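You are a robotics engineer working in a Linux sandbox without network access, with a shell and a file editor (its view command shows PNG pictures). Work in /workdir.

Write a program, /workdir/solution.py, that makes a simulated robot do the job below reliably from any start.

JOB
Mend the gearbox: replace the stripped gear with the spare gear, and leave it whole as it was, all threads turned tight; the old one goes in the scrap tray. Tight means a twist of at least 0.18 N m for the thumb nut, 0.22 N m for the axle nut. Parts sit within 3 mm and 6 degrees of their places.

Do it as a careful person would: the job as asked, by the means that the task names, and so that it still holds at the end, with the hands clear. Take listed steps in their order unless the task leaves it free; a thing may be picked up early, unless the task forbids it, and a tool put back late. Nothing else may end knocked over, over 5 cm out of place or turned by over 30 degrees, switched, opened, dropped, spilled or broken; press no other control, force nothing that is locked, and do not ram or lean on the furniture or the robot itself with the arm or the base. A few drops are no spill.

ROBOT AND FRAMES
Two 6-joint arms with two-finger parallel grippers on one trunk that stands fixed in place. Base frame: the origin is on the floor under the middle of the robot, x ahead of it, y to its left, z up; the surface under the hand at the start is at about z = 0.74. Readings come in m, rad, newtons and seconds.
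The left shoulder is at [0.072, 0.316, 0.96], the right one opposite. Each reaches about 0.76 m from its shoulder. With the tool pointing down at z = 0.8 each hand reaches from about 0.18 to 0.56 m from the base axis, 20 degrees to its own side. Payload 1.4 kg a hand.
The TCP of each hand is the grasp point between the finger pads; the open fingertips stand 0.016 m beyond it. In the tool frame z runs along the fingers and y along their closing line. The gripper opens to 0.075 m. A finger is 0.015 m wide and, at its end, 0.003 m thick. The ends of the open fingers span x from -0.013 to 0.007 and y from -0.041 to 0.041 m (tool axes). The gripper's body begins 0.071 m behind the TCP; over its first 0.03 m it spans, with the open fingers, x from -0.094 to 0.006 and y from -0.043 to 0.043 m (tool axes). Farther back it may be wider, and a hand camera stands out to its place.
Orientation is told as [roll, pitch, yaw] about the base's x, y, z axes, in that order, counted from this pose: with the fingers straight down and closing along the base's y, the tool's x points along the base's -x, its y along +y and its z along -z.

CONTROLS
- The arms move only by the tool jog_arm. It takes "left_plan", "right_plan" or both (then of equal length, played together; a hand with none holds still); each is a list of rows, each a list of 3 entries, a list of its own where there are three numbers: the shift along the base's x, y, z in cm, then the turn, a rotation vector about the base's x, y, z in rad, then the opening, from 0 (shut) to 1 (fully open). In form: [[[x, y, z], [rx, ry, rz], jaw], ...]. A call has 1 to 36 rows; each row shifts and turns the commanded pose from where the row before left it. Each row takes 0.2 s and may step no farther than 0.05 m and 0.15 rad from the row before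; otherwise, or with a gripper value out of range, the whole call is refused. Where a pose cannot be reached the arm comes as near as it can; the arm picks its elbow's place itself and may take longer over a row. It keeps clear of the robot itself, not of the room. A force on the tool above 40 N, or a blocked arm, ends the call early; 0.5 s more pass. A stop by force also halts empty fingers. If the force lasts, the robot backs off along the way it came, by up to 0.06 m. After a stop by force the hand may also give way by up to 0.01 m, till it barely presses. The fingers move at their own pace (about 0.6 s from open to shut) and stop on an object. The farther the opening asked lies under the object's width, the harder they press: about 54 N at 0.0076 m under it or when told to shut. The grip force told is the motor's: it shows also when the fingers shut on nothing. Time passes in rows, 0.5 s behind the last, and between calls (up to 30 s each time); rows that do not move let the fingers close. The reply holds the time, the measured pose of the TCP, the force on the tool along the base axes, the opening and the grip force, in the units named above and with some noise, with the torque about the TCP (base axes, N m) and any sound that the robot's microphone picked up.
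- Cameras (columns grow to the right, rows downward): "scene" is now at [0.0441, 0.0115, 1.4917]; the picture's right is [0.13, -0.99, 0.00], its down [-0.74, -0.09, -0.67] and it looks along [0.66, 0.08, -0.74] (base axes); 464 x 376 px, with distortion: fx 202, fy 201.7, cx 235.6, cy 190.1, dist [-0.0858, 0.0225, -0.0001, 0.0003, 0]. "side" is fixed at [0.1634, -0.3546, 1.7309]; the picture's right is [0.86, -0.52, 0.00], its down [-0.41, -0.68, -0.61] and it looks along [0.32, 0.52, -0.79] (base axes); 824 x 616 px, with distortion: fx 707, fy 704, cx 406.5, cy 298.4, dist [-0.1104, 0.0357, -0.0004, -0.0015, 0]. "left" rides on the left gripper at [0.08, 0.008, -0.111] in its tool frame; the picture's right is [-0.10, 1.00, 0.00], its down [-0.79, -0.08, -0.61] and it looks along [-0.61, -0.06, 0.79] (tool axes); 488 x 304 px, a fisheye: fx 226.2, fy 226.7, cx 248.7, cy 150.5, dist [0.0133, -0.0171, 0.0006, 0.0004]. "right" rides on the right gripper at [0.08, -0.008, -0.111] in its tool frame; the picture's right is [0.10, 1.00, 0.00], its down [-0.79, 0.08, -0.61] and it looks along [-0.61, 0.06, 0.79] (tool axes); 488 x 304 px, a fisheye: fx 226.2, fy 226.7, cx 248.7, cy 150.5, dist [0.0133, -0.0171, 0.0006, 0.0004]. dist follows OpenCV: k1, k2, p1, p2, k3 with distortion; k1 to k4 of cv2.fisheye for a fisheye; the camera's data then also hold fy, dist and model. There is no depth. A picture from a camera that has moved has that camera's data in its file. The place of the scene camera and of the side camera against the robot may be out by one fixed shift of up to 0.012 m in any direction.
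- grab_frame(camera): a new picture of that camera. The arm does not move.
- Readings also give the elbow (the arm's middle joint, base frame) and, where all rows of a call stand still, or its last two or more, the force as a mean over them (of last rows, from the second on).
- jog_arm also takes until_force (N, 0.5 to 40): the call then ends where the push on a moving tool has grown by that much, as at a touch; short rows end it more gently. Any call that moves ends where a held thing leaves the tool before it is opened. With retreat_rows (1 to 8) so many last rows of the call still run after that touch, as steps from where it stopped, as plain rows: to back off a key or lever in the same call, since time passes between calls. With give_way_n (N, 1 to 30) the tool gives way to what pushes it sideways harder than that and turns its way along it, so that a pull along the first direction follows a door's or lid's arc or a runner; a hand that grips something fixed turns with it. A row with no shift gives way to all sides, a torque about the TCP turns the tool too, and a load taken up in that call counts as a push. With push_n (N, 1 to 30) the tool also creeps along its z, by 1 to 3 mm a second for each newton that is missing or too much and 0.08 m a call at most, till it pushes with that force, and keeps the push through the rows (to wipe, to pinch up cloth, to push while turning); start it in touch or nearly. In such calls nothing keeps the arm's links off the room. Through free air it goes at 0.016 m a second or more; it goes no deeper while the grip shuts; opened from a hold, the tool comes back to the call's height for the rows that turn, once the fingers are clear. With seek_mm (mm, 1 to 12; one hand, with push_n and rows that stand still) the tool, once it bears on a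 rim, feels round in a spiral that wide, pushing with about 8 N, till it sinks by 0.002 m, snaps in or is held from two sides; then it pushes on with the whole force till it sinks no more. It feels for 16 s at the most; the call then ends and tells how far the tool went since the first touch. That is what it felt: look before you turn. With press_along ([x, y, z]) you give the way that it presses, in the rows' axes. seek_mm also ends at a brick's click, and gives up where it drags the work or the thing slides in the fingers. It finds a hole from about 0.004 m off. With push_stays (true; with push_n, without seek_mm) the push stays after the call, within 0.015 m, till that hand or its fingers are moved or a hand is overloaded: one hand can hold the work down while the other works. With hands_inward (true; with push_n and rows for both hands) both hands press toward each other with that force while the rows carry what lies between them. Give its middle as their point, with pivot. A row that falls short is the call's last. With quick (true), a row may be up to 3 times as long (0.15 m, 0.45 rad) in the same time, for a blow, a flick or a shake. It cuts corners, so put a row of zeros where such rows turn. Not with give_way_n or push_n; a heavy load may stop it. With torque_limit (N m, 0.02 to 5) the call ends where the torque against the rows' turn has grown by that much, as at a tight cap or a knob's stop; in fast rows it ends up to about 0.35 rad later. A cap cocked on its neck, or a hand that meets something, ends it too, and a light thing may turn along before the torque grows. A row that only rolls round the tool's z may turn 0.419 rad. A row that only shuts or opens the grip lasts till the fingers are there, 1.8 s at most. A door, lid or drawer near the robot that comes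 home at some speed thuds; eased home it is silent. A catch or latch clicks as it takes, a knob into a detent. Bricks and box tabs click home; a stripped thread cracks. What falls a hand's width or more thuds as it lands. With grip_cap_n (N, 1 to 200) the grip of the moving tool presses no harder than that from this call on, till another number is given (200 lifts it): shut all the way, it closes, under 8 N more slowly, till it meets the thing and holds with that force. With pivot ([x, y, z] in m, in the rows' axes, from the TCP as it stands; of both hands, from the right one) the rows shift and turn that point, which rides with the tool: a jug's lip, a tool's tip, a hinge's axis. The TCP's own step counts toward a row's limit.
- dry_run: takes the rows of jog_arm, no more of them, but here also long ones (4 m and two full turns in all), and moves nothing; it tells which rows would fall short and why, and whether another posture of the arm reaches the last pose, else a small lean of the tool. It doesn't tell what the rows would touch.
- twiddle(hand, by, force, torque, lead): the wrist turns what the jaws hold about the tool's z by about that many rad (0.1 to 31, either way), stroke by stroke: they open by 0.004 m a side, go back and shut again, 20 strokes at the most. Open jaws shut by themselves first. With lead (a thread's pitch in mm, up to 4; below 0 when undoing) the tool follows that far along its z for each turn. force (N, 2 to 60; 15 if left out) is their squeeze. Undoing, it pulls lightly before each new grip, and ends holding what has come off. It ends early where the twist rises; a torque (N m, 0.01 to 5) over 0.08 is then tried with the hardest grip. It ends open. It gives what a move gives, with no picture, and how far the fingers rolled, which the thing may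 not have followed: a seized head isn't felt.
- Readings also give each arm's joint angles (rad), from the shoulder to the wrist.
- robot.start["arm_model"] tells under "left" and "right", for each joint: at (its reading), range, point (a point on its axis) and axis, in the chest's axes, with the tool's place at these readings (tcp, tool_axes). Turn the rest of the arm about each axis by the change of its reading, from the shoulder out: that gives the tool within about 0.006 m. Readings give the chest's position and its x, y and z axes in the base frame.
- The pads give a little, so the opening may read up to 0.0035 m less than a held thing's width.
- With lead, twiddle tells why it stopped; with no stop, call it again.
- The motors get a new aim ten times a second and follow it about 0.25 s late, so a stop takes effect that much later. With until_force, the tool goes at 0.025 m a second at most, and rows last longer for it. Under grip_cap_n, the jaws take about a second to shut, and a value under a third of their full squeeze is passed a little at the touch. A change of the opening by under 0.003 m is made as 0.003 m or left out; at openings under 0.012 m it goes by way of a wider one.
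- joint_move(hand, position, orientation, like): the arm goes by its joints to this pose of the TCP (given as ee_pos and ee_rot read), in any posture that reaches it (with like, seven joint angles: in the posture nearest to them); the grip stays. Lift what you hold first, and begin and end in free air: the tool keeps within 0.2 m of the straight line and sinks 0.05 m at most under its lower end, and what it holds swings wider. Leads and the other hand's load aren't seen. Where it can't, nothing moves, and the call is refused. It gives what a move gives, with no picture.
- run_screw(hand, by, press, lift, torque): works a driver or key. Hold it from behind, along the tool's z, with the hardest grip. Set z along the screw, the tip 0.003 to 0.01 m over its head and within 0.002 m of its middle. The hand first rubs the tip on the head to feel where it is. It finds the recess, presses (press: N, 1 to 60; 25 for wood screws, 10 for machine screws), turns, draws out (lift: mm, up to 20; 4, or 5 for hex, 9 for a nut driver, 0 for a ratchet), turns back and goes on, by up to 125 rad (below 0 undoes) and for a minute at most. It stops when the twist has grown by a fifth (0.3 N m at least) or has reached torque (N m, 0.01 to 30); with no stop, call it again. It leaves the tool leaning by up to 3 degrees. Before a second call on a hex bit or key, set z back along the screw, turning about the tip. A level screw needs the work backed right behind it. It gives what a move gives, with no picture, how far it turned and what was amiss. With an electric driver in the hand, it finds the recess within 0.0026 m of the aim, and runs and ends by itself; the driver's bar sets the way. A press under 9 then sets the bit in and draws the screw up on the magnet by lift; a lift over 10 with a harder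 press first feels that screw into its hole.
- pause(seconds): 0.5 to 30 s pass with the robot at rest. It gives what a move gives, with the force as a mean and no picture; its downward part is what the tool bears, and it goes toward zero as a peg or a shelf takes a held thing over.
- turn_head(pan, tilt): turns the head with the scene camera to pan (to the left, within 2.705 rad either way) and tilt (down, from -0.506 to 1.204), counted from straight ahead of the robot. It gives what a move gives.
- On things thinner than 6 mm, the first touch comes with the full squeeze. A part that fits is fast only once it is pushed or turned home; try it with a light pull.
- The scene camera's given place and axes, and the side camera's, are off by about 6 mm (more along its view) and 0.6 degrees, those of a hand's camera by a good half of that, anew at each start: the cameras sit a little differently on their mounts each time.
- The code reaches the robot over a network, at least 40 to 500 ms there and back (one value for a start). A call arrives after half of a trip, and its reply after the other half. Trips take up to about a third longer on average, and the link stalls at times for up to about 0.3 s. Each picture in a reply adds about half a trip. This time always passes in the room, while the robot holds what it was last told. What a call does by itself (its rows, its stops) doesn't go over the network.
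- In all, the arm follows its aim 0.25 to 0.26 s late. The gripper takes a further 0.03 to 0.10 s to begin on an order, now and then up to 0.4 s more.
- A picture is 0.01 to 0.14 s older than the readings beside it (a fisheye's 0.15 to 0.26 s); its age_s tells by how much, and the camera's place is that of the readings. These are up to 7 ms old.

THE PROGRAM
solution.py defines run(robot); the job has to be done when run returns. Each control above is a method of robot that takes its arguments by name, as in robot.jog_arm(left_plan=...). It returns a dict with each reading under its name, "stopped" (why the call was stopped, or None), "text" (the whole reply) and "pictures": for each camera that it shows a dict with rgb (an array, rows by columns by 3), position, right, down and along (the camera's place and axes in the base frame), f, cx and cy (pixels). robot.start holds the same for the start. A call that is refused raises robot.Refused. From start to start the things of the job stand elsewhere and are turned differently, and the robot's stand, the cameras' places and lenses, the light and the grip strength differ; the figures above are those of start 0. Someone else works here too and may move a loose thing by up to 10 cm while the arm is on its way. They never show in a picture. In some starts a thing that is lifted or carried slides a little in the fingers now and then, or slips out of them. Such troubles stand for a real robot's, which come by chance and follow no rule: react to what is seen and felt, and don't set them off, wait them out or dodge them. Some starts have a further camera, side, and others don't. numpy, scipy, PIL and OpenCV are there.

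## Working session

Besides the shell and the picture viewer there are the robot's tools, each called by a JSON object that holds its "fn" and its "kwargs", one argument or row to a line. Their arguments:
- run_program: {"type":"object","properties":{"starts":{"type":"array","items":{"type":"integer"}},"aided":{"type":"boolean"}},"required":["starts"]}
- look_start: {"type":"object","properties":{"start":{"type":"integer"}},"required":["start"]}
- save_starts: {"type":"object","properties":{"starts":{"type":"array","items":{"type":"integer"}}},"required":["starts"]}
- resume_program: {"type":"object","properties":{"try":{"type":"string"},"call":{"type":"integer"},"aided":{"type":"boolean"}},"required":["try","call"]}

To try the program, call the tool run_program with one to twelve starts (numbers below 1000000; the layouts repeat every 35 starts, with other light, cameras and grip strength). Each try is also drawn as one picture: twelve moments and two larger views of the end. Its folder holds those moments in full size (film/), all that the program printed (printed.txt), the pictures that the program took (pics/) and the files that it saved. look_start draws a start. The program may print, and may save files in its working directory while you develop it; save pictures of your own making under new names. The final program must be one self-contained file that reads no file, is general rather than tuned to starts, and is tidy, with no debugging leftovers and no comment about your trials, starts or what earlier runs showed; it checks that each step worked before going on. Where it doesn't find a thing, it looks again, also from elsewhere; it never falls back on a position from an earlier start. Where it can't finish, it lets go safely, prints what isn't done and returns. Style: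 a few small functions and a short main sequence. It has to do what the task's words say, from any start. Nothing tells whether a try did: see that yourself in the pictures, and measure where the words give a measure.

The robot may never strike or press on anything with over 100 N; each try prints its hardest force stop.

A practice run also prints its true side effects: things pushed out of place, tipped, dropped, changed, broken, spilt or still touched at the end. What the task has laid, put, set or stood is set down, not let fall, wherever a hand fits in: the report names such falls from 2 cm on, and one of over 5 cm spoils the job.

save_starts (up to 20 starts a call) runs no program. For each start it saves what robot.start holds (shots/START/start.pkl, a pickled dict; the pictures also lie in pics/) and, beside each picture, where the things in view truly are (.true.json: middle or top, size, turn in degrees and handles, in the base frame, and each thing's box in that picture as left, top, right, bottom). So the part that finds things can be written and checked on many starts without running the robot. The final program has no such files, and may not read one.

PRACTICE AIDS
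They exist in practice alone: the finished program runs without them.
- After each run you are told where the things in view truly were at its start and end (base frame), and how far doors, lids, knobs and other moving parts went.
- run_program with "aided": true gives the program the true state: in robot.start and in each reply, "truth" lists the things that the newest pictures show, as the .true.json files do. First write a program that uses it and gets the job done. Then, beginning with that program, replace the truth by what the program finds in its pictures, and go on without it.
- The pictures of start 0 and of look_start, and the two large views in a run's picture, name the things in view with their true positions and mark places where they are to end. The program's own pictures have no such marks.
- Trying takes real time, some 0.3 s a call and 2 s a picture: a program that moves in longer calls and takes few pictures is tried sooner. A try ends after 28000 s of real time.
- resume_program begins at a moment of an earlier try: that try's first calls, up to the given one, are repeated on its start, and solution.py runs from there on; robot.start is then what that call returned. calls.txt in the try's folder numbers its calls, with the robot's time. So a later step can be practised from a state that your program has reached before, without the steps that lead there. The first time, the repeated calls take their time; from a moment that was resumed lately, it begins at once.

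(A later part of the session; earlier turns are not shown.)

```bash
cd /workdir; cat src/parts.py; cat src/arm.py
```

```text
from vis import *


# ---------------------------------------------------------------- the things of the job (sizes in mm)

class Part:
    """A rigid thing. T is its pose, slack how far that may be out, period the turn after which it looks the same.

    seat is its place in the gearbox (y, z, yaw in degrees); grip is how it is held there: the height of the TCP
    over its foot, its width between the fingers, the opening to come with and the hand's yaw in degrees.
    clear is the height of the pin it goes over; mesh names the part that sets its turn, with the ratio;
    thread is a nut's pitch, its length of thread and the span of yaws, in degrees, that leave the hand room."""

    def __init__(self, name, solids, period=0, seat=(0, 0, 0), grip=(0, 0, 0, 0), clear=0, mesh=None,
                 thread=(0, 0, 0, 0), weight=0.4):
        self.name, self.solids, self.period, self.weight = name, solids, np.radians(period), weight
        self.seat = upright([0, seat[0] / 1e3, seat[1] / 1e3], np.radians(seat[2]))
        self.grip_z, self.width, self.opening = np.array(grip[:3]) / 1e3
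        self.hand_yaw, self.clear = np.radians(grip[3]), clear / 1e3
        self.mesh, self.pitch, self.run, self.sweep = mesh, thread[0] / 1e3, thread[1] / 1e3, thread[2:]
        self.radius = max(solid.radius + norm(solid.T[:3, 3]) for solid in solids)
        self.height, self.is_long = max(solid.z[1] for solid in solids), period >= 180
        self.points = np.vstack([solid.points for solid in solids])
        self.middle = self.points.mean(0)
        self.waist = np.array([0, 0, min(self.grip_z - 0.008, self.height - 0.005)])
        self.T, self.slack, self.shown, self.found, self.upset = None, np.zeros(6), 0.0, 0.0, False
        self.lean, self.span, self.turn = 0.0, None, 0.0


PIN_Y, PINION_Y, STUDS_Y, BRIDGE_Y = -42.9, -83.2, (47.7, -113.0), -32.6


def frame_solids():
    """What never comes off, with the origin on the table under the axle."""
    solids = [Solid(METAL, (36.9, 93.9), 22, 28.9, 't', y=-32.5),
              Solid(BRASS, 10.8, 28.9, 48), Solid(METAL, 5.85, 48, 132.7), Solid(METAL, 3.75, 132.7, 152.4, 'ts'),
              Solid(BRASS, 9, 28.9, 31, 'tb', y=PIN_Y), Solid(METAL, 3.65, 31, 71.1, y=PIN_Y)]
    for foot, leg, screw in ((-131.8, -121, -136.7), (66.3, 56, 71.4)):
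        solids += [Solid(BLACK, (34.7, 15), 0, 1.6, 't', y=foot), Solid(BLACK, (34.7, 5), 0, 22, '', y=leg)]
        solids += [Solid(METAL, 3.7, 2, 3, 't', x, screw) for x in (-21.8, 21.8)]
    for y in STUDS_Y:
        solids += [Solid(BRASS, hexagon(6.26), 28.9, 64, y=y, yaw=0.54), Solid(METAL, 2.9, 64, 84, 'ts', y=y)]
    return solids


def gear(name, material):
    return Part(name, [Solid(material, toothed(20, 22.3, 27.3), 0, 11.5, 'tu', bore=4.2),
                       Solid(material, toothed(10, 9.55, 14.6), 11.5, 28.7, 'th', bore=4.2)],
                36, (PIN_Y, 32, -90), (32, 27, 48, -54), 71, ('pinion', -12 / 20))


def thumb_nut(name, y, sweep):
    return Part(name, [Solid(BRASS, 13.2, 4.7, 15, 'tbsh', bore=3.1), Solid(BRASS, 7, 0, 4.7, 'bu', bore=3.1),
                       Solid(ANY, 3.1, 0.3, 14.7, '')],
                0, (y, 74, 0), (20, 25, 41, 0), 84, thread=(1, 6.2, *sweep))


def make_parts():
    holes = [Solid(ANY, r, 10, 10.05, 't', y=y - BRIDGE_Y)
             for r, y in ((13.7, 0), (4.9, PIN_Y), (3.3, STUDS_Y[0]), (3.3, STUDS_Y[1]))]
    spokes = [Solid(YELLOW, (2.8, 44.8), 4, 20.4, 't', yaw=k * np.pi / 3) for k in range(3)]
    rounded = (np.abs(polar(1) / [65, 55]) ** 11).sum(1) ** (-1 / 11)
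    parts = [
        Part('frame', frame_solids()),
        Part('pinion', [Solid(BRASS, toothed(12, 12, 16.7), 0, 11.9, 't'), Solid(METAL, 3.6, 11.9, 12.4, 't')],
             30, (PINION_Y, 32, 15)),
        gear('stripped gear', BROWN),
        gear('spare gear', WHITE),
        Part('output gear', [Solid(METAL, toothed(24, 27, 31.8), 0, 10.6, 'tbs', yaw=np.pi / 24),
                             Solid(BLACK, 12.74, 10.6, 48),
                             Solid(BLACK, hexagon(9.36), 48, 77.1, 'tsh', yaw=np.pi / 2, bore=6.5)],
             60, (0, 48, 0), (44, 24.5, 45, 90), 152.4, ('spare gear', -10 / 24), weight=1.3),
        Part('bridge', [Solid(RED, (20.9, 94.2), 0.7, 10)] + holes,
             360, (BRIDGE_Y, 64, 0), (17, 41, 62, -90), 152.4, weight=1.6),
        thumb_nut('near thumb nut', STUDS_Y[1], (-100, 100)),
        thumb_nut('far thumb nut', STUDS_Y[0], (40, 115)),
        Part('wheel', [Solid(YELLOW, 48.9, 0, 24.4, 'th', bore=44.8), Solid(BLACK, 59.85, 6, 20.5, bore=48.9),
                       Solid(YELLOW, 18.8, 0, 36.5, 'ts'), Solid(ANY, hexagon(9.92), 36.5, 36.55, 't', yaw=np.pi / 2)]
             + spokes, 60, (0, 96, 0), (41, 37, 56, -90), 152.4, ('output gear', 1), weight=2.0),
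        Part('spacer', [Solid(METAL, 14.95, 0, 9, 'tbshu', bore=4.76)], 0, (0, 133.3, 0), (18, 29, 50, 90), 152.4),
        Part('axle nut', [Solid(BLUE, 18 + 1.7 * np.cos(5 * ANGLES), 5.7, 18.7, 'tb'), Solid(BLUE, 14, 0, 5.7, 'b'),
                          Solid(ANY, 5.8, -0.05, 18.75, 'tb')],
             72, (0, 142, -18), (19, 36, 58, 0), 152.4, thread=(1.25, 7.7, -115, 115)),
        Part('tray', [Solid(RED, rounded, 0, 28)], 180)]
    return {part.name: part for part in parts}
from parts import *


# ---------------------------------------------------------------- the arms

DOWN = np.diag([-1., 1., -1.])
JOINTS = [0, 1, 3, 4, 5, 6]
LAG = np.array([[8, 26, 13, 19, 16, 15], [8, 33, 19, 20, 16.5, 15]]) / 1e3  # by friction, going up and down
STIFFNESS = np.array([80, 80, 80, 10, 10, 10])  # N m for each rad
MOUNTS = {'left': pose([.0805, .0078, -.1105], rotation([-.4966, -.5473, 1.6017])),
          'right': pose([.0806, -.0080, -.1115], rotation([-.5335, -.4835, 1.4155]))}
FINGER = np.array([[7.5, 2.26, 13.3], [7.5, 6.93, -13.2], [7.5, 23.1, -52.2],  # the front face's outer edge
                   [-45.6, 0, -45], [-7.25, 0, 16], [7.5, 0, 13.3]]) / 1e3
WRIST = pose([-0.044, 0, -0.185])  # in the tool's frame
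OPEN = 0.075


class Failed(Exception):
    """A step that could not be done."""


def hand_pose(p, yaw, lean=0.0):
    """The tool at p, turned by yaw, its fingers leaning away from the camera by lean."""
    return pose(p, rotation([0, 0, yaw]) @ rotation([0, -lean, 0]) @ DOWN)


def lean_of(T):
    return np.arctan2(-T[2, 0], -T[2, 2])


def on_finger(points, sign, opening):
    return (points + [0, opening / 2, 0]) * [1, sign, 1]


def hand_points(opening):
    """Points on the underside of the fingers, the gripper's body and its camera, in the tool's frame."""
    levels = np.array([[-9, 3, 16], [-26, 7, -13], [-50, 23, -52], [-62, 23, -71]]) / 1e3
    levels = np.vstack([np.linspace(a, b, 5) for a, b in zip(levels, levels[1:])])
    finger = np.array([[x, y, z] for back, outer, z in levels for x in np.linspace(back, .0075, 7) for y in (0, outer)])
    grid = lambda x, y, z: np.stack(np.meshgrid(x, y, z), -1).reshape(-1, 3) / 1e3
    return np.vstack([on_finger(finger, 1, opening), on_finger(finger, -1, opening),
                      grid(np.linspace(-94, 7, 11), np.linspace(-46, 46, 10), [-71]),
                      grid(np.linspace(15, 98, 9), [-22, -11, 0, 11, 22], [-100])])


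class Chain:
    """Kinematics of one arm."""

    def __init__(self, start, side):
        m, chest = start['arm_model'][side], np.array(start['chest position'])
        self.zero, self.limits = np.array(m['at'])[JOINTS], np.array(m['range'])[JOINTS]
        self.points, self.axes = np.array(m['point'])[JOINTS] + chest, unit(np.array(m['axis'])[JOINTS])
        self.tool = pose(m['tcp'] + chest, Rot.from_matrix(np.array(m['tool_axes']).T).as_matrix())

    def forward(self, q, point=np.zeros(3)):
        """The tool's pose, and the Jacobian of a point in the tool."""
        T, points, axes = np.eye(4), [], []
        for on_axis, axis, angle in zip(self.points, self.axes, q - self.zero):
            points.append(apply(T, on_axis))
            axes.append(T[:3, :3] @ axis)
            R = rotation(axis * angle)
            T = T @ pose(on_axis - R @ on_axis, R)
        T, axes = T @ self.tool, np.array(axes)
        return T, np.vstack([np.cross(axes, apply(T, point) - points).T, axes.T])

    def inverse(self, T, q, point=np.zeros(3), margin=0.03):
        """Joint angles near q that put a point in the tool where T has it, with the tool turned as nearly so as can be."""
        weight = np.array([1, 1, 1, .03, .03, .03])
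        low, high = self.limits[:, 0] + margin, self.limits[:, 1] - margin
        low[2] = 0.3 + 2.5 * margin  # a straight elbow spoils the force readings
        q = np.clip(q, low, high)
        for _ in range(40):
            here, J = self.forward(q, point)
            error, J = difference(T @ pose(point), here @ pose(point)) * weight, J * weight[:, None]
            step = np.linalg.solve(J.T @ J + 1e-6 * np.eye(6), J.T @ error)
            J[:, ((q <= low) & (step < 0)) | ((q >= high) & (step > 0))] = 0
            step = np.linalg.solve(J.T @ J + 1e-6 * np.eye(6), J.T @ error)
            if np.abs(step).max() < 1e-5:
                break
            q = np.clip(q + step * min(1, 0.3 / np.abs(step).max()), low, high)
        return q

    def bearing(self, p):
        x, y = p[:2] - self.points[0, :2]
        return np.arctan2(y, x)


class Arm:
    """One arm. Its poses are true ones: the readings, corrected by the error of the wrist that its camera last showed."""

    def __init__(self, robot, side):
        self.robot, self.side, self.chain = robot, side, Chain(robot.start, side)
        self.mount, self.error = MOUNTS[side], np.zeros(6)
        self.opening, self.rows, self.point, self.load = OPEN, [], np.zeros(3), 0.0
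        self.read(robot.start)
        self.aim = self.reading

    def read(self, reply):
        get = lambda name: np.array(reply[f'{self.side}_{name}'])
        self.stopped = reply['stopped'] or ('out of reach' if 'out of reach' in reply['text'] else None)
        self.width, self.force, self.torque = float(get('width')), get('wrist_force'), get('torque')
        read = pose(get('ee_pos'), Rot.from_euler('xyz', get('ee_rot')).as_matrix() @ DOWN)
        q = get('joint angles')[JOINTS]
        T, J = self.chain.forward(q)
        JW = J.T * [100, 100, 100, 1, 1, 1]
        self.q = q + np.linalg.solve(JW @ J + np.eye(6), JW @ difference(read, T))
        self.reading = pose(read[:3, 3], self.chain.forward(self.q)[0][:3, :3])

    def heading(self, T):
        return np.kron(np.eye(2), rotation([0, 0, self.chain.bearing((T @ WRIST)[:3, 3])]))

    def offset(self, T, error):
        return moved(T @ WRIST, self.heading(T) @ error) @ inv(WRIST)

    @property
    def tool(self):
        return self.offset(self.reading, self.error)

    def correct(self, tool):
        self.error = self.heading(self.reading).T @ difference(tool @ WRIST, self.reading @ WRIST)

    def as_read(self, T):
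        return self.offset(T, -self.error)

    def shortfall(self, T, margin=0.1):
        """By what angle the tool would miss T, with a margin kept in every joint."""
        T, bearing = self.as_read(T), self.chain.bearing(T[:3, 3])
        guess = np.array([-bearing, 0.7, 1.4, 1.0, 1.57, wrapped(yaw_of(T) - bearing)])
        return norm(difference(T, self.chain.forward(self.chain.inverse(T, guess, margin=margin))[0]))

    def picture(self):
        return View(self.robot.grab_frame(camera=self.side)['pictures'][self.side])

    def view(self):
        """A picture from the hand, with the gripper itself marked as not free."""
        view, tool = self.picture(), self.tool
        view.T = tool @ self.mount
        root = np.array([[7.5, 24, -52], [7.5, 25, -66], [-70, 24, -70], [-70, 0, -70], [7.5, 0, -66]]) / 1e3
        tip = FINGER[[0, 1, 4, 5]] + [0, 0, 0.001]
        patches = [on_finger(patch, sign, self.width) for sign in (-1, 1)
                   for patch in (np.vstack([tip, [-.026, 0, -.013]]), np.vstack([FINGER[1:5], root]))]
        patches.append(np.array([[x, y * (0.045 + 0.3 * self.width), z] for y in np.linspace(-1, 1, 7)
                                 for x, z in ((0.008, -0.058), (0.008, -0.13))]))
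        for patch in patches:
            hull = cv2.convexHull(np.round(view.project(apply(tool, patch))).astype(np.int32))
            cv2.fillPoly(view.free, [hull], 0)
            cv2.polylines(view.free, [hull], True, 0, 3)
        return view

    def calibrate(self):
        """Find how the camera sits on the hand, from the outlines of the open fingers; how well they showed."""
        view, so_far = self.picture(), np.zeros(6)
        spans = [(0, 1, .1, .9, 14), (1, 2, .1, .9, 20), (3, 4, .25, .85, 20), (5, 0, .2, .8, 4)]
        points = np.vstack([FINGER[a] + np.linspace(t0, t1, n)[:, None] * (FINGER[b] - FINGER[a])
                            for a, b, t0, t1, n in spans])
        along = np.vstack([np.tile(unit(FINGER[b] - FINGER[a]) / 500, (n, 1)) for a, b, _, _, n in spans])
        X = np.vstack([on_finger(points, sign, OPEN) for sign in (1, -1)])
        along = np.vstack([along * [sign, 1, sign] for sign in (1, -1)])
        view.T, sides = MOUNTS[self.side], np.tile([[LIGHT], [BLACK]], len(X))
        for reach in (10, 4, 2):
            normal = normals(view, X, along)[0]
            step, sure = settle(-jacobian(view, X, normal, view.T[:3, 3]), find_edges(view, X, normal, sides, reach),
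                                2.0, np.repeat([0.0025, 0.005], 3), so_far, reach)
            so_far += step
            view.T = moved(view.T, step)
        self.mount = view.T
        return min(half.mean() for half in np.split(sure, 2))

    def resync(self):
        """Put the command where the arm is."""
        here = self.reading
        angles = Rot.from_matrix(here[:3, :3] @ DOWN).as_euler('xyz')
        try:
            self.read(self.robot.joint_move(hand=self.side, position=here[:3, 3].tolist(), orientation=angles.tolist()))
            self.aim = here
        except self.robot.Refused:
            self.aim = here if self.stopped else self.aim

    def queue(self, aims):
        """Add rows that run through these commanded poses."""
        for T in aims:
            d = difference(T, self.aim)
            n = int(max(norm(d[:3]) / 0.045, norm(d[3:]) / 0.145)) + 1
            shift, turn = np.round([d[:3] * 100 / n, d[3:] / n], 7).tolist()
            self.rows += [[shift, turn, float(self.opening / OPEN)]] * n
            self.aim = T

    def play(self, aims=(), **options):
        """Run the queued rows, then these commanded poses; True unless the call was stopped."""
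        self.queue(aims)
        rows, self.rows = self.rows, []
        for i in range(0, len(rows), 36):
            self.read(self.robot.jog_arm(**{self.side + '_plan': rows[i:i + 36]}, **options))
            if self.stopped:
                return False
        return True

    def leading(self, path):
        """Commands for a path of joint angles, each joint led by as much as friction and load make it lag."""
        path = np.array([self.q] + list(path))
        ahead = path[np.minimum(np.arange(1, len(path)) + 1, len(path) - 1)] - path[:-1]
        way, aims = np.zeros(6), []
        for q, step in zip(path[1:], ahead):
            way = np.where(np.abs(step) > 1e-5, np.sign(step), way) * (np.ptp(path, axis=0) > 0.002)
            sag = self.load * self.chain.forward(q, self.point)[1][2] / STIFFNESS
            lead = q + way * np.where(way > 0, *LAG) + abs(way) * sag
            aims.append(self.chain.forward(np.clip(lead, *(self.chain.limits.T + [[0.003], [-0.003]])))[0])
        return aims

    def follow(self, path, rest=2, **options):
        aims = self.leading(path)
        return self.play(aims + aims[-1:] * rest, **options)

    def joints(self, poses):
        path = [self.q]
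        for T in poses:
            path.append(self.chain.inverse(self.as_read(T), path[-1], self.point))
        return path[1:]

    def eased(self, poses, speed):
        """A pose for each row on the way through these, gently starting and ending."""
        poses = [self.tool] + list(poses)
        steps = [difference(b, a) for a, b in zip(poses, poses[1:])]
        time = np.cumsum([0] + [max(norm(d[:3]) / speed, norm(d[3:]) / 0.13) + 1e-6 for d in steps])
        s = np.linspace(0, 1, int(1.5 * time[-1]) + 3)[1:]
        index = np.interp(s * s * (3 - 2 * s) * time[-1], time, range(len(time))) * (1 - 1e-9)
        return [moved(poses[int(k)], steps[int(k)] * (k % 1)) for k in index]

    def go(self, *poses, speed=0.03, **options):
        return self.follow(self.joints(self.eased(poses, speed)), **options)

    def nudge(self, shift):
        """A small level shift of the working point by the wrist alone, whose joints move finest."""
        step = np.zeros(6)
        step[3:5] = np.linalg.solve(self.chain.forward(self.q, self.point)[1][:2, 3:5], shift[:2])
        self.follow([self.q + step * s for s in (0.5, 1)])

    def grip(self, opening, **options):
        self.opening = opening
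        self.play([self.aim] * 2, **options)
```

```bash
cd /workdir; cat src/bench.py
```

```text
from arm import *


# ---------------------------------------------------------------- the bench: what stands where, and getting about

ON_SEAT = np.array([0, 0, 0, 0, 0, 0.1])
ON_TABLE = np.array([0.005, 0.005, 0, 0, 0, 0.1])
PARKED = np.array([0.0007, 0.0007, 0, 0, 0, 0.05])
ON_PIN = np.array([0.0007, 0.0007, 0.003, 0.02, 0.02, 0.03])
IN_HAND = np.array([0.002, 0.002, 0.002, 0.03, 0.03, 0.05])
TAUGHT, TRACKED, LOST = np.array([0.0015, 0.0015, 0.001, 0.006, 0.006, 0.006]), np.repeat([0.003, 0.015], 3), np.repeat([0.01, 0.06], 3)
NEAR, WIDE = (8, 3, 2), (22, 10, 4, 2)
PAD = np.array([0, 0, 0.008])
CELL, MAP_CORNER, MAP_SIZE = 0.002, np.array([0.0, -0.7]), (500, 750)
SEEN = 0.4


class Slipped(Failed):
    """The part is not in the fingers."""


def grasp_pose(part, p, yaw, lean=0.0):
    return hand_pose(p + [0, 0, part.grip_z - PAD[2]], yaw, lean) @ pose(-PAD)


def underside(part):
    return np.vstack([apply(solid.T, spaced(solid.outline * scale, solid.z[0], 0.008))
                      for solid in part.solids[:2] for scale in (1, 0.7, 0.4, 0.1)])


def height_map(parts, margin):
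    """How high things reach within margin of each cell of the table."""
    heights = np.full(MAP_SIZE, TABLE_Z, np.float32)
    for solid, T in sorted(placed(parts), key=lambda item: item[0].z[1] + item[1][2, 3]):
        top = apply(T, np.insert(solid.outline, 2, solid.z[1], 1))
        cv2.fillPoly(heights, [np.round((top[:, 1::-1] - MAP_CORNER[::-1]) / CELL).astype(np.int32)], top[:, 2].max())
    return cv2.dilate(heights, cv2.getStructuringElement(cv2.MORPH_ELLIPSE, (2 * int(margin / CELL) + 1,) * 2))


def heights_under(heights, X):
    i, j = np.clip(np.round((X[:, :2] - MAP_CORNER) / CELL).astype(int), 0, np.array(MAP_SIZE) - 1).T
    return heights[i, j]


def clears(heights, X, gap):
    """Whether the points stay gap above all that stands on the table."""
    under = heights_under(heights, X)
    return np.all((under < TABLE_Z + 0.001) | (X[:, 2] > under + gap))


class Bench:
    """What is known of the things on the table, and the arms' ways of looking and moving among them."""

    def __init__(self, robot):
        self.robot, self.parts = robot, make_parts()
        self.left, self.right = Arm(robot, 'left'), Arm(robot, 'right')
        self.frame, self.mounted, self.parked = self.parts['frame'], [], []
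        self.held = self.holder = self.in_hand = None
        self.taught = {}

    def standing(self, *without):
        return [part for part in self.parts.values() if part.T is not None and part not in (self.held, *without)]

    def loosen(self, part):
        """Steer by this part no longer."""
        self.mounted, self.parked = ([p for p in parts if p is not part] for parts in (self.mounted, self.parked))

    def seat(self, part):
        return self.frame.T @ part.seat

    def hand_yaw(self, part):
        """The left hand's yaw for gripping the part on its seat."""
        bearing = self.left.chain.bearing(self.seat(part)[:3, 3])
        return bearing + np.clip(wrapped(yaw_of(self.frame.T) + part.hand_yaw - bearing), -1.85, 1.75)

    def fit(self, view, arm, part=None, slack=TRACKED, reach=NEAR):
        """Correct the arm's pose, the held part's and that of one more part from a picture of that arm's."""
        fitted = self.mounted + self.parked
        for p in fitted:
            p.slack = ON_SEAT * (0 < p.period < np.pi) if p in self.mounted else PARKED
        if part not in (None, self.held, *fitted):
            part.slack = ON_TABLE
            fitted.append(part)
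        if self.held:
            self.held.T, self.held.slack = arm.tool @ self.in_hand, IN_HAND
            fitted.append(self.held)
        view.T = arm.tool @ arm.mount
        align(view, fitted, self.standing(*fitted), arm.tool[:3, 3], slack, reach, self.held)
        arm.correct(view.T @ inv(arm.mount))
        if self.held:
            self.in_hand = inv(arm.tool) @ self.held.T

    def gearbox_found(self):
        shown = sum(part.shown for part in self.mounted)
        return sum(part.found * part.shown for part in self.mounted) / shown if shown > 60 else None

    def belief(self, arm):
        return arm.error, self.in_hand, {part: part.T for part in self.standing()}

    def believe(self, arm, belief):
        arm.error, self.in_hand, poses = belief
        for part, T in poses.items():
            part.T = T

    def look(self, arm, taught=None):
        """Take a picture and fit what is known to it, ever more widely if the gearbox is not where it was thought.

        taught is the arm's error at an earlier visit to this place, where it had a better view."""
        arm.error, usual = (arm.error, TRACKED) if taught is None else (taught, TAUGHT)
        view, before = arm.view(), self.belief(arm)
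        best, to_beat = before, SEEN
        for attempt, (slack, reach) in enumerate(((usual, NEAR), (LOST, WIDE), (LOST, NEAR))):
            if attempt == 2:
                arm.correct(swivelled(view, self.standing()) @ inv(arm.mount))
            self.fit(view, arm, None, slack, reach)
            found = self.gearbox_found() or float(attempt == 0)
            if found > to_beat:
                best, to_beat = self.belief(arm), found + 0.08
            self.believe(arm, best if to_beat > 0.6 or attempt == 2 else before)
            view.T = arm.tool @ arm.mount
            if to_beat > 0.6:
                break
        return view

    def check_grip(self, arm):
        if arm is self.holder and arm.width < self.held.width - 0.008:
            part = self.release()
            part.T = None
            raise Slipped(f'the {part.name} left the fingers')

    def move(self, arm, *poses, **options):
        """Go through poses in free air; fail if something is in the way or the held part is gone."""
        stopped = None if arm.go(*poses, **options) else arm.stopped
        if stopped:
            arm.resync()
        self.check_grip(arm)
        if stopped:
            raise Failed(f'the {arm.side} arm was stopped: {stopped}')

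    def travel(self, arm, goal):
        """Go to a pose, with the other arm at rest."""
        self.rest(self.right if arm is self.left else self.left)
        self.carry(arm, goal)

    def carry(self, arm, goal):
        """Go to a pose over all that is in the way, and no higher than that needs."""
        heights, points = height_map(self.standing(), 0.012), hand_points(max(arm.width, arm.opening))
        if arm is self.holder:
            points = np.vstack([points, apply(self.in_hand, underside(self.held))])
        a, b = (np.r_[T[:3, 3], yaw_of(T), lean_of(T)] for T in (arm.tool, goal))
        for end in (a, b):
            end[3] = arm.chain.bearing(end) + wrapped(end[3] - arm.chain.bearing(end))
        way = np.linspace(a, b, 2 + int(max(norm(b[:2] - a[:2]) / 0.01, norm(b[3:] - a[3:]) / 0.08)))
        X = [apply(hand_pose(w[:3], *w[3:]), points) for w in way]
        need = way[:, 2] + 0.02 + [(heights_under(heights, x) - x[:, 2]).max() for x in X]
        need = np.maximum(need, max(min(a[2], b[2]), 0 if arm is self.holder or len(way) < 5 else TABLE_Z + 0.105))
        need[0], need[-1] = max(need[0], a[2]), max(need[-1], b[2])
        need = ndimage.maximum_filter1d(need, 7)
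        way[:, 2] = np.minimum(np.maximum.accumulate(need), np.maximum.accumulate(need[::-1])[::-1])
        across = [hand_pose(w[:3], *w[3:]) for w in way]
        if way[0, 2] > a[2] + 0.004:
            self.move(arm, across[0], speed=0.015)
        self.move(arm, *across)
        if way[-1, 2] > b[2] + 0.004:
            self.move(arm, goal, speed=0.012)
        arm.resync()
        self.check_grip(arm)

    def rest(self, arm):
        goal = hand_pose([0.3, arm.chain.points[0, 1], 0.95], 0)
        if norm((goal - arm.tool)[:3, 3]) > 0.03:
            self.carry(arm, goal)

    def trim(self, arm, goal, tolerance, in_height=0.002):
        """Nudge the working point level with the table till it is over where goal has it."""
        for _ in range(2):
            off = apply(goal, arm.point) - apply(arm.tool, arm.point)
            if abs(off[2]) > in_height or norm(off[:2]) > 0.004:
                self.move(arm, goal, speed=0.006)
            elif norm(off[:2]) > tolerance:
                arm.nudge(off)

    def hold(self, arm, part):
        """Note that the shut fingers have the part, which they have centred."""
        if abs(arm.width - part.width) > 0.005:
            arm.grip(part.opening)
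            raise Slipped(f'the fingers missed the {part.name}')
        self.loosen(part)
        self.held, self.holder, self.in_hand = part, arm, inv(arm.tool) @ part.T
        self.in_hand[1, 3] -= apply(self.in_hand, np.array([0, 0, part.grip_z - PAD[2]]))[1]
        arm.point, arm.load = self.in_hand[:3, 3].copy(), part.weight

    def release(self):
        """Note that the hand bears its part no longer, and return that part."""
        part, arm = self.held, self.holder
        self.held, self.holder, arm.point, arm.load = None, None, np.zeros(3), 0.0
        return part

    def let_go(self, arm, part):
        """Open the fingers with no strain left in the arm, and draw them up."""
        arm.resync()
        arm.grip(part.opening)
        if self.held:
            self.release()
        self.move(arm, raised(arm.tool, 0.028), speed=0.01)
```

```bash
cd /workdir; cat src/job.py
```

```text
from bench import *


# ---------------------------------------------------------------- finding the things

TRAY_FLOOR = 0.004
TIGHT = 0.44  # N m as read, with the wrist's friction


def gearbox_poses(bench, view):
    """Where the gearbox may stand: under something like its axle nut, turned so that its bridge lies on red."""
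    nut, bridge = bench.parts['axle nut'], bench.parts['bridge']
    level = np.array([0, 0, nut.seat[2, 3]])
    end = apply(bridge.seat, np.array([[x, y, 0.01] for x in (-0.015, 0.015) for y in np.linspace(-0.09, -0.03, 7)]))
    for _, T in likely_poses(view, nut, np.array([0.5, view.T[1, 3], TABLE_Z]) + level, 0.25, [], ANY):
        poses = [upright(T[:3, 3] - level, yaw) for yaw in np.radians(np.arange(0, 360, 3))]
        red = [view.likeness[view.pixels(view.project(apply(G, end)))][:, RED].mean() for G in poses]
        yield poses[np.argmax(ndimage.gaussian_filter1d(red, 2, mode='wrap'))]


def find_gearbox(bench):
    arm, whole = bench.left, [part for part in bench.parts.values() if part.name not in ('spare gear', 'tray')]
    for y in (0.26, 0.1, 0.34):
        bench.travel(arm, hand_pose([0.41, y, 0.99], 0, 0.35))
        view = arm.view()
        for T in list(gearbox_poses(bench, view)):
            bench.mounted, arm.error = whole, np.zeros(6)
            for part in whole:
                part.T = T @ part.seat
            bench.fit(view, arm, None, LOST, WIDE)
            if (bench.gearbox_found() or 0) > SEEN:
                return
        bench.mounted, arm.error = [], np.zeros(6)
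        for part in whole:
            part.T = None
    raise Failed('the gearbox was not found')


def square_up(bench):
    """Look at the gearbox from several places, and set its pose so that the hand's way between them agrees."""
    arm, seen, read = bench.left, [], []
    for offset in ([-0.04, -0.05, 0.2], [-0.04, 0.05, 0.2], [-0.04, -0.05, 0.2], [-0.04, -0.16, 0.2]):
        bench.travel(arm, hand_pose(bench.frame.T[:3, 3] + offset, 0, 0.15))
        view = arm.view()
        bench.fit(view, arm, None, LOST, WIDE)
        for part in bench.mounted[-3:]:
            find_turn(view, part, bench.standing(part))
        bench.fit(view, arm)
        if (bench.gearbox_found() or 0) > SEEN:
            seen.append(apply(inv(bench.frame.T), arm.tool[:3, 3])[:2] @ [1, 1j])
            read.append(arm.reading[:2, 3] @ [1, 1j])
        if len(seen) > 1:
            yaw = np.angle(np.vdot(np.array(seen) - np.mean(seen), np.array(read) - np.mean(read)))
            origin = np.mean(read) - np.mean(seen) * np.exp(1j * yaw)
            change = upright([origin.real, origin.imag, TABLE_Z], yaw) @ inv(bench.frame.T)
            arm.correct(change @ arm.tool)
            for part in bench.mounted:
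                part.T = change @ part.T
    if len(seen) < 3:
        raise Failed('the gearbox could not be measured')


def wake(bench, arm):
    """Raise the open hand and learn how its camera sits."""
    arm.resync()
    bench.move(arm, raised(arm.tool, 0.97 - arm.tool[2, 3]))
    sign = np.sign(arm.chain.points[0, 1])
    for y, yaw in ((0.2, -0.9), (0.12, -1.4), (0.3, -0.3)):
        bench.move(arm, hand_pose([0.28, y * sign, 0.97], yaw * sign))
        if arm.calibrate() > SEEN:
            return
    raise Failed(f'the {arm.side} camera does not show the fingers')


def views_of_table(bench):
    """Pictures of the table from the head and, from more and more places, from the left hand."""
    scene = lambda: View(bench.robot.grab_frame(camera='scene')['pictures']['scene'])
    yield scene()
    if not bench.held:
        bench.left.opening = OPEN
        for x, y, yaw in ((-0.02, 0, 0), (0.03, -0.08, 1.5), (-0.12, -0.15, -0.5), (-0.2, -0.1, 0), (-0.15, 0.05, 0.8),
                          (0.03, 0.08, -1.5)):
            bench.travel(bench.left, hand_pose(bench.frame.T[:3, 3] + [x, y, 0.22], yaw, 0.15))
            yield bench.look(bench.left)
            yield scene()
    for pan in (0.4, -0.4, 0.0):
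        bench.robot.turn_head(pan=pan, tilt=1.0)
        yield scene()


def whereabouts(bench, part):
    """Poses that a loose part may have: the last one known, then what ever more pictures suggest."""
    if part.T is not None:
        yield part.T
    part.T = None
    for view in views_of_table(bench):
        for score, T in likely_poses(view, part, np.array([0.5, 0.1, TABLE_Z]), 0.45, bench.standing()):
            if score > 0.35:
                yield T
                part.T = None


def sight(bench, arm, part):
    """Whether a picture from where the hand is shows the loose part, where it was thought to be or near there."""
    view, guess = bench.look(arm), part.T
    error = arm.error
    for part.T in [guess] + [T for _, T in likely_poses(view, part, guess[:3, 3], 0.12, bench.standing(part))]:
        arm.error = error
        bench.fit(view, arm, part, TRACKED if arm is bench.left else LOST)
        find_turn(view, part, bench.standing(part))
        arm.error = error
        bench.fit(view, arm, part, TRACKED if arm is bench.left else LOST)
        if part.found > SEEN and part.shown > 15:
            return True
    arm.error, part.T = error, guess
    return False


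# ---------------------------------------------------------------- taking from the table and setting down

def has_room(bench, arm, part, tool, heights):
    """Whether the open hand fits at this pose, short of the robot itself and the table's far side and left end."""
    X = apply(tool, hand_points(part.opening))
    bounds = np.maximum(bench.frame.T[:2, 3] + [0.1, 0.24], tool[:2, 3] + 0.05)
    return (clears(heights, X, 0.008) and np.all(X[:, :2] < bounds) and X[-45:, 2].min() > TABLE_Z + 0.012
            and np.all(X[:, 0] > 0.198 - 0.5 * np.maximum(0, X[:, 2] - 0.82))
            and arm.shortfall(tool) < 0.01 and arm.shortfall(raised(tool, 0.04), 0.05) < 0.03)


def grasp_yaw(bench, arm, lean, part, T, heights, either_way=False):
    """The handiest yaw for gripping a part that stands at T in the way it has to be held on its seat, if there is one."""
    bearing, period = arm.chain.bearing(T[:3, 3]), min(part.period or 0.25, np.pi * (2 - either_way))
    first = wrapped(yaw_of(T) + bench.hand_yaw(part) - yaw_of(bench.seat(part)) - bearing, period)
    for off in sorted(first + period * np.arange(-8, 9), key=abs):
        if abs(off) < 2 and has_room(bench, arm, part, grasp_pose(part, T[:3, 3], bearing + off, lean), heights):
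            return bearing + off


def holds(bench):
    """Arms and leans of the fingers, the handiest first."""
    arms = bench.left, bench.right
    return [(arm, np.radians(lean)) for leans in ((0, 30, 42), (52,)) for arm in arms for lean in leans]


def choose_grasp(bench, part, arm, lean):
    """Arm, yaw and lean for taking a part from the table, and whether that is the hold wished for."""
    heights = height_map(bench.standing(part), 0.006)
    for a, slant, makeshift in [(arm, lean, False)] + [(*hold, True) for hold in holds(bench)]:
        yaw = grasp_yaw(bench, a, slant, part, part.T, heights, makeshift)
        if yaw is not None:
            return a, yaw, slant, not makeshift


def locate(bench, part, arm, lean=0.0):
    """Find a loose part and stand a hand over it; return how that hand is to take it."""
    bench.loosen(part)
    above = max(0.035, part.height - part.grip_z + 0.028)
    for part.T in whereabouts(bench, part):
        for _ in range(3):
            grasp, guess = choose_grasp(bench, part, arm, lean), part.T
            if grasp is None:
                break
            hand, yaw, slant, _ = grasp
            hand.opening = part.opening
            bench.travel(hand, raised(grasp_pose(part, guess[:3, 3], yaw, slant), above))
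            if not sight(bench, hand, part):
                break
            grasp = choose_grasp(bench, part, arm, lean)
            if grasp and grasp[0] is hand and grasp[2] == slant and abs(grasp[1] - yaw) < 0.15 \
                    and norm(part.T[:2, 3] - guess[:2, 3]) < 0.01:
                return grasp
    raise Failed(f'the {part.name} was not found')


def come_to(bench, arm, goal):
    bench.move(arm, goal, speed=0.006)
    bench.trim(arm, goal, 0.0015)
    if arm.tool[2, 3] > goal[2, 3] + 0.006:
        bench.move(arm, raised(arm.tool, 0.02), speed=0.01)
        raise Failed('something is in the way of the fingers')


def take(bench, arm, part):
    arm.grip(0, grip_cap_n=200)
    bench.hold(arm, part)


def fetch(bench, part, arm, lean=0.0):
    """Take a part from the table with this arm and lean, by way of another spot if it can't be had so where it is."""
    for _ in range(3):
        hand, yaw, slant, as_wished = locate(bench, part, arm, lean)
        come_to(bench, hand, grasp_pose(part, part.T[:3, 3], yaw, slant))
        take(bench, hand, part)
        bench.move(hand, raised(hand.tool, 0.025), speed=0.01)
        if as_wished:
            return
        park(bench, hand, arm, lean)
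    raise Failed(f'the {part.name} could not be gripped as needed')


def free_spot(bench, arm, next_arm, next_lean):
    """A pose on the table in which the held part can be left, and taken again with that arm and lean.

    It is near by, and only for a hand-over in the strip that both arms reach."""
    part, handing_over = bench.held, bench.right in (arm, next_arm)
    here, end = apply(arm.tool, arm.point), 0.09 if handing_over else 0.6
    spots = [np.array([x, y, TABLE_Z]) for x in np.arange(0.28, 0.5, 0.02) for y in np.arange(-0.16, end, 0.02)]
    spots.sort(key=lambda p: norm(p - here) + 2 * max(0, (0.04 if handing_over else 0.16) - p[1]))
    foot, turn = underside(part), yaw_of(inv(bench.in_hand))
    for margins in ((0.028, 0.014), (0.014, 0.008)):
        wide, close = (height_map(bench.standing(), margin) for margin in margins)
        for p, off in product(spots, (0, 0.5, -0.5, 1, -1, 1.5, -1.5)):
            T = upright(p, arm.chain.bearing(p) + off - turn)
            X = apply(T, foot)
            if (X[:, 0].min() > 0.245 and X[:, 1].max() < bench.frame.T[1, 3] + 0.24 and clears(wide, X, 1)
                    and has_room(bench, arm, part, T @ inv(bench.in_hand), close)
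                    and grasp_yaw(bench, next_arm, next_lean, part, T, close) is not None):
                return T
    raise Failed(f'there is no free spot for the {part.name}')


def set_down(bench, arm, T):
    """From just above, lower the held part to the pose T and leave it there."""
    part = bench.held
    for depth in (0.004, 0.009, 0.014):
        goal = raised(T, -depth) @ inv(bench.in_hand)
        bench.move(arm, goal, speed=0.006)
        if arm.tool[2, 3] > goal[2, 3] + 0.002:
            break
    stands = arm.tool @ bench.in_hand
    if stands[2, 3] > T[2, 3] + 0.008:
        bench.move(arm, raised(arm.tool, 0.03), speed=0.01)
        raise Failed(f'something is in the way of the {part.name}')
    part.T = upright([*stands[:2, 3], T[2, 3]], yaw_of(stands))
    bench.let_go(arm, part)


def check_hold(bench, arm, taught=None):
    """See how the held part sits in the fingers, in which it may have turned or slid."""
    part, view, best = bench.held, bench.look(arm, taught), (-1, None)
    for slide in (0, 0.005, 0.01):
        part.T = arm.tool @ pose([0, 0, slide]) @ bench.in_hand
        examine(bench, view, part, IN_HAND)
        best = max(best, (part.found, part.T), key=lambda entry: entry[0])
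        if part.found > SEEN:
            break
    bench.in_hand = inv(arm.tool) @ best[1]
    arm.point = bench.in_hand[:3, 3].copy()


def park(bench, arm, next_arm, next_lean=0.0):
    part, T = bench.held, free_spot(bench, arm, next_arm, next_lean)
    bench.travel(arm, raised(T, 0.022) @ inv(bench.in_hand))
    check_hold(bench, arm)
    set_down(bench, arm, T)
    bench.parked.append(part)


# ---------------------------------------------------------------- off and on the gearbox

def lift_off(bench):
    """Draw the held part up till it is clear of what it sat on."""
    arm, part = bench.left, bench.held
    top = bench.frame.T[2, 3] + part.clear + 0.006
    goal = raised(arm.tool, max(0.002, top - apply(arm.tool, arm.point)[2]))
    for extra in (0, 0.008, 0.016):
        bench.move(arm, raised(goal, extra), speed=0.008)
        if apply(arm.tool, arm.point)[2] > top - 0.004:
            return
    raise Failed(f'the {part.name} does not come off')


def approach(bench, part, yaw):
    """Bring the open left hand round a part that is on its pin."""
    arm = bench.left
    arm.opening, goal = part.opening, grasp_pose(part, part.T[:3, 3], yaw, part.lean)
    bench.travel(arm, raised(goal, 0.025))
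    bench.look(arm)
    come_to(bench, arm, goal)


def examine(bench, view, part, slack):
    """Fit one part to a picture whose camera is placed already; whether it shows there."""
    others, part.slack = bench.standing(part), slack
    align(view, [part], others, view.T[:3, 3], np.zeros(6))
    if not part.is_long:
        find_turn(view, part, others)
        align(view, [part], others, view.T[:3, 3], np.zeros(6))
    return part.found > SEEN and part.shown > 15


def height_on_pin(bench, part):
    """How far above its seat a part is on its pin, as the left hand sees it from where it is; None if it is not there."""
    bench.loosen(part)
    seat = part.T = bench.seat(part)
    view, best = bench.look(bench.left), (0, None)
    for height in np.arange(0, part.clear - part.seat[2, 3], 0.005):
        part.T = raised(seat, height)
        if examine(bench, view, part, ON_PIN) and part.found > best[0]:
            best = part.found, part.T
        if best[0] > 0.6:
            break
    part.T = best[1]
    return None if part.T is None else part.T[2, 3] - seat[2, 3]


def is_seated(bench, part):
    height = height_on_pin(bench, part)
    return height is not None and height < 0.0025


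TRIES = [(0, 0, 0), (0, 0, 0), (0, 0, 1), (0, 0, -1), (1, 0, 0), (-1, 0, 0), (0, 1, 0), (0, -1, 0),
         (1, 1, 2), (-1, -1, -2), (1, -1, 1), (-1, 1, -1), (2, 0, 0), (-2, 0, 0), (0, 2, 0), (0, -2, 0)]


def seat_for_held(bench, hand_yaw):
    """The held part's pose on its seat: in mesh with its neighbour, and turned so that the hand comes nearest to this yaw."""
    part, seat = bench.held, bench.seat(bench.held)
    if part.mesh:
        driver = bench.parts[part.mesh[0]]
        seat = seat @ upright(yaw=part.mesh[1] * wrapped(yaw_of(driver.T) - yaw_of(bench.seat(driver)), driver.period))
    turn = wrapped(hand_yaw - yaw_of(seat @ inv(bench.in_hand)))
    return seat @ upright(yaw=turn - (wrapped(turn, part.period) if part.period and not part.pitch else 0))


def lower_onto(bench, hand_yaw):
    """Lower the held part down its pin, to its seat or a nut to its thread; where it catches, lift, look and aim anew."""
    arm, part, seat = bench.left, bench.held, seat_for_held(bench, hand_yaw)
    height = lambda: (arm.tool @ bench.in_hand)[2, 3] - seat[2, 3]
    level, taught = bench.frame.T[2, 3] + part.clear - seat[2, 3] + 0.004, bench.taught.get(part)
    bench.travel(arm, raised(seat, level + 0.012) @ inv(bench.in_hand))
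    check_hold(bench, arm, taught)
    seat = seat_for_held(bench, hand_yaw)
    for x, y, turn in TRIES:
        offset = upright([0.0009 * x, 0.0009 * y, 0], 0.0009 * turn / part.radius)
        aim = lambda h: raised(seat @ offset, h) @ inv(bench.in_hand)
        bench.move(arm, aim(level), speed=0.005)
        bench.look(arm, taught)
        arm.point = bench.in_hand[:3, 3].copy()
        bench.trim(arm, aim(height()), 0.0006)
        target = height()
        while part.run + 0.001 < height() < target + 0.004:
            target = max(height() - 0.014, part.run - 0.004)
            bench.move(arm, aim(target), speed=0.004)
        if height() < (part.run + 0.002 if part.pitch else 0.004):
            part.T = raised(seat, part.run)
            return
        level = height() + 0.004
        bench.move(arm, aim(level + 0.004), speed=0.005)
    raise Failed(f'the {part.name} does not go on')


# ---------------------------------------------------------------- nuts

def plan_strokes(bench, part):
    """Choose the hand's lean at a nut, and the widest span of yaws through which it can turn it so.

    At the least of these leans the wrist stands right over the nut, and the arm's long links keep still."""
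    top = bench.seat(part)[:3, 3] + [0, 0, part.run]
    yaws = yaw_of(bench.frame.T) + np.radians(np.arange(part.sweep[0], part.sweep[1] + 1, 5))
    for lean in np.radians([10, 15, 20, 25]):
        spans, count = ndimage.label([bench.left.shortfall(grasp_pose(part, top, yaw, lean)) < 0.005 for yaw in yaws])
        span = max((yaws[spans == k + 1] for k in range(count)), key=len, default=[])
        if len(span) > len(yaws) / 2:
            part.lean, part.span = lean, (span[0], span[-1])
            return
    raise Failed(f'the {part.name} is out of reach')


def arc(T, centre, angle):
    """The poses, row by row, in which a hand at T turns about an upright axis."""
    return [twist(np.r_[0, 0, 0, 0, 0, a], centre) @ T for a in np.linspace(0, angle, int(abs(angle) / 0.115) + 2)[1:]]


def stroke(arm, part, angle, press=0.0, **options):
    """Shut on a nut and turn it, with the command lower by press; whether the turn ran to its end."""
    arm.opening = 0
    arm.queue([arm.aim] * 2)
    ran_free = arm.follow(arm.joints(arc(raised(arm.tool, -press), part.T[:3, 3], angle)), grip_cap_n=200, **options)
    if arm.width < part.width - 0.008:
        raise Slipped(f'the {part.name} is not on its stud')
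    return ran_free


def comes_away(arm):
    """Pull lightly on the gripped nut; whether it is off its thread."""
    start = arm.tool
    for pull in (0.016, 0.024, 0.032):
        arm.go(raised(start, pull), speed=0.012)
        if arm.tool[2, 3] > start[2, 3] + 0.009:
            return True
        if arm.force[2] < -6:
            return False
    arm.go(start, speed=0.012)
    return False


def swing_back(bench, part, yaw, bias):
    """Open and go round the nut to this yaw, aiming off by bias; return how to aim off next time."""
    arm, centre = bench.left, part.T[:3, 3]
    goal, bearing = grasp_pose(part, centre, yaw, part.lean), arm.chain.bearing(centre)
    angle = wrapped(yaw - bearing) - wrapped(yaw_of(arm.tool) - bearing)
    arm.resync()
    arm.opening = part.opening
    arm.queue([arm.aim] * 2)
    poses = arc(grasp_pose(part, centre, yaw - angle, part.lean), centre, angle)
    if not arm.follow(arm.joints([pose(bias * (i + 1) / len(poses)) @ T for i, T in enumerate(poses)])):
        raise Failed(f'the hand was stopped at the {part.name}: {arm.stopped}')
    bench.look(arm)
    miss = (goal - arm.tool)[:3, 3]
    bench.trim(arm, goal, 0.002, 0.003)
    return np.clip(bias + 0.7 * miss, -0.008, 0.008)


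def unscrew(bench, part):
    """Undo a nut stroke by stroke, with a light pull after the last ones, and end holding it."""
    arm, bias, (first, last) = bench.left, np.zeros(3), part.span
    approach(bench, part, first)
    bench.loosen(part)
    top, step = bench.seat(part)[2, 3] + part.run, part.pitch * (last - first) / (2 * np.pi)
    for _ in range(int(1.6 * part.run / step)):
        in_hand = inv(arm.tool) @ part.T
        part.T = raised(part.T, min(step, top - part.T[2, 3]))
        if stroke(arm, part, last - first) and part.T[2, 3] > top - 0.001 and comes_away(arm):
            part.T = arm.tool @ in_hand
            return bench.hold(arm, part)
        bias = swing_back(bench, part, first, bias)
    raise Failed(f'the {part.name} does not come off its thread')


def tighten(arm, part, room):
    """Grip a nut and turn it on in small steps, through room at most; whether its twist grew to TIGHT."""
    arm.grip(0, grip_cap_n=200)
    start, torques = arm.reading, [0.0]
    for angle in np.arange(0.07, min(room, 0.9), 0.05):
        arm.play([twist(np.r_[0, 0, 0, 0, 0, -angle], part.T[:3, 3]) @ start] * 2)
        torques.append(arm.torque[2])
        if min(torques[-2:]) > TIGHT:
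            return True
        if arm.stopped or angle > 0.2 and max(torques) < 0.2:
            break
    return False


def screw_on(bench, part):
    """Set the held nut on its thread, run it down and turn it tight."""
    arm, bias, (last, first) = bench.left, np.zeros(3), part.span
    lower_onto(bench, first)
    bench.release()
    to_go, limit, span = part.run, 0.25, first - last
    while to_go > -part.run / 2:
        start = arm.tool
        ran_free = stroke(arm, part, -span, 0.002, torque_limit=limit if to_go < 0.002 else 0.5)
        turned = span / 2 - wrapped(yaw_of(arm.tool) - yaw_of(start) + span / 2)
        to_go -= part.pitch * max(turned, 0.3) / (2 * np.pi)
        part.T = raised(bench.seat(part), max(to_go, 0))
        bias = swing_back(bench, part, first, bias)
        if not ran_free:
            if tighten(arm, part, span):
                return bench.let_go(arm, part)
            limit = min(limit + 0.05, 0.45)
            swing_back(bench, part, first, np.zeros(3))
    raise Failed(f'the {part.name} does not get tight')


# ---------------------------------------------------------------- the job

def survey(bench):
    """Wake both arms, and find the gearbox, the spare gear and the tray."""
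    for arm in (bench.right, bench.left):
        wake(bench, arm)
    find_gearbox(bench)
    square_up(bench)
    for name in ('axle nut', 'near thumb nut', 'far thumb nut'):
        plan_strokes(bench, bench.parts[name])
    bench.travel(bench.left, hand_pose([0.26, bench.frame.T[1, 3] + 0.1, 0.97], 0))
    for name in ('tray', 'spare gear'):
        bench.parts[name].T = next(whereabouts(bench, bench.parts[name]), None)


def overlook(bench):
    """Put the open left hand where its camera shows the whole gearbox."""
    bench.left.opening = OPEN
    bench.travel(bench.left, hand_pose(bench.frame.T[:3, 3] + [-0.04, -0.04, 0.2], 0, 0.15))


def is_on_pin(bench, part):
    if part in bench.mounted or part in bench.parked:
        return part in bench.mounted
    known = part.T
    if known is not None and norm((known - bench.seat(part))[:2, 3]) > 0.03:
        return False
    overlook(bench)
    return height_on_pin(bench, part) is not None


def take_off(bench, part):
    """Take a part off the gearbox and end holding it."""
    if part.pitch:
        unscrew(bench, part)
    else:
        approach(bench, part, bench.hand_yaw(part))
        bench.taught[part] = bench.left.error
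        take(bench, bench.left, part)
    lift_off(bench)


def get(bench, part):
    """Have a part in the left hand, from wherever it is."""
    if is_on_pin(bench, part):
        take_off(bench, part)
    else:
        fetch(bench, part, bench.left, part.lean)


def put_aside(bench, part):
    get(bench, part)
    park(bench, bench.left, bench.left, part.lean)


def way_into_tray(bench, part, T):
    """Arm, yaw and lean with which a part can be stood at T."""
    heights = height_map(bench.standing(part, bench.parts['tray']), 0.006)
    for arm, lean in holds(bench):
        yaw = grasp_yaw(bench, arm, lean, part, T, heights)
        if yaw is not None:
            return arm, yaw, lean
    raise Failed('the scrap tray is out of reach')


def has_its_colour(view, part):
    """Whether the picture has the part's colour on what shows of its main body."""
    body = part.solids[0]
    uv = view.project(apply(part.T, spaced(body.outline * 0.7, body.z[1], 0.002)))
    return view.likeness[view.pixels(uv[view.is_free(uv)])][:, body.material].sum() > 0.2 * view.is_free(uv).sum()


def scrap(bench, part):
    """Take the stripped gear off and stand it in the tray, with a new grip if the left hand can't reach there as it is."""
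    tray = bench.parts['tray']
    if is_on_pin(bench, part):
        take_off(bench, part)
    for tray.T in whereabouts(bench, tray):
        for _ in range(3):
            guess = raised(tray.T, TRAY_FLOOR)
            arm, yaw, lean = way_into_tray(bench, part, guess)
            if bench.holder is not arm or abs(lean_of(inv(bench.in_hand)) - lean) > 0.2:
                if bench.held:
                    park(bench, bench.holder, arm, lean)
                fetch(bench, part, arm, lean)
            turn = yaw - yaw_of(inv(bench.in_hand))
            bench.travel(arm, raised(upright(guess[:3, 3], turn), 0.045) @ inv(bench.in_hand))
            check_hold(bench, arm)
            if not sight(bench, arm, tray):
                break
            if norm(tray.T[:2, 3] - guess[:2, 3]) < 0.012:
                set_down(bench, arm, raised(upright(tray.T[:3, 3], turn), TRAY_FLOOR))
                if not has_its_colour(bench.look(arm), part):
                    raise Failed(f'the {part.name} is not in the tray')
                return
    raise Failed('the scrap tray was not found')


def put_on(bench, part):
    """Fetch a part, put it on its seat, a nut turned tight, and see that it sits there."""
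    arm = bench.left
    if part.mesh:
        overlook(bench)
        driver = bench.parts[part.mesh[0]]
        find_turn(bench.look(arm), driver, bench.standing(driver))
    get(bench, part)
    if part.pitch:
        screw_on(bench, part)
    else:
        lower_onto(bench, bench.hand_yaw(part))
        bench.let_go(arm, part)
    if not is_seated(bench, part):
        overlook(bench)
        if not is_seated(bench, part):
            raise Failed(f'the {part.name} is not on its seat')
    part.T = upright(bench.seat(part)[:3, 3], yaw_of(bench.seat(part) if part.is_long else part.T))
    bench.mounted.append(part)


def free_hands(bench):
    """Set down what is held, and open a hand that is shut."""
    for arm in (bench.left, bench.right):
        arm.resync()
        if arm is bench.holder:
            if norm((apply(arm.tool, arm.point) - bench.seat(bench.held)[:3, 3])[:2]) < 0.01:
                lift_off(bench)
            park(bench, arm, arm, bench.held.lean)
        if arm.opening == 0:
            arm.grip(np.clip(arm.width + 0.015, 0.04, OPEN))


def withdraw(bench):
    """Take both hands away from the work, empty."""
    free_hands(bench)
    for arm in sorted((bench.left, bench.right), key=lambda arm: -arm.tool[2, 3]):
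        bench.rest(arm)


def insist(bench, step, *parts):
    """Do a step, beginning it anew a few times if something goes wrong; whether it got done."""
    for attempt in range(5):
        try:
            if attempt:
                free_hands(bench)
            step(bench, *parts)
            return True
        except (Failed, bench.robot.Refused) as trouble:
            print(f'Trouble: {trouble}.')
    return False


def mend(bench):
    parts = bench.parts
    over_the_gear = [parts[name] for name in ('output gear', 'bridge', 'far thumb nut', 'near thumb nut',
                                              'wheel', 'spacer', 'axle nut')]
    steps = ([(survey,)] + [(put_aside, part) for part in reversed(over_the_gear)] + [(scrap, parts['stripped gear'])]
             + [(put_on, part) for part in [parts['spare gear']] + over_the_gear])
    while steps and insist(bench, *steps[0]):
        steps.pop(0)
    insist(bench, withdraw)
    for step, *things in steps:
        print('Not done:', step.__name__.replace('_', ' '), *[f'the {part.name}' for part in things])


def run(robot):
    mend(Bench(robot))
```

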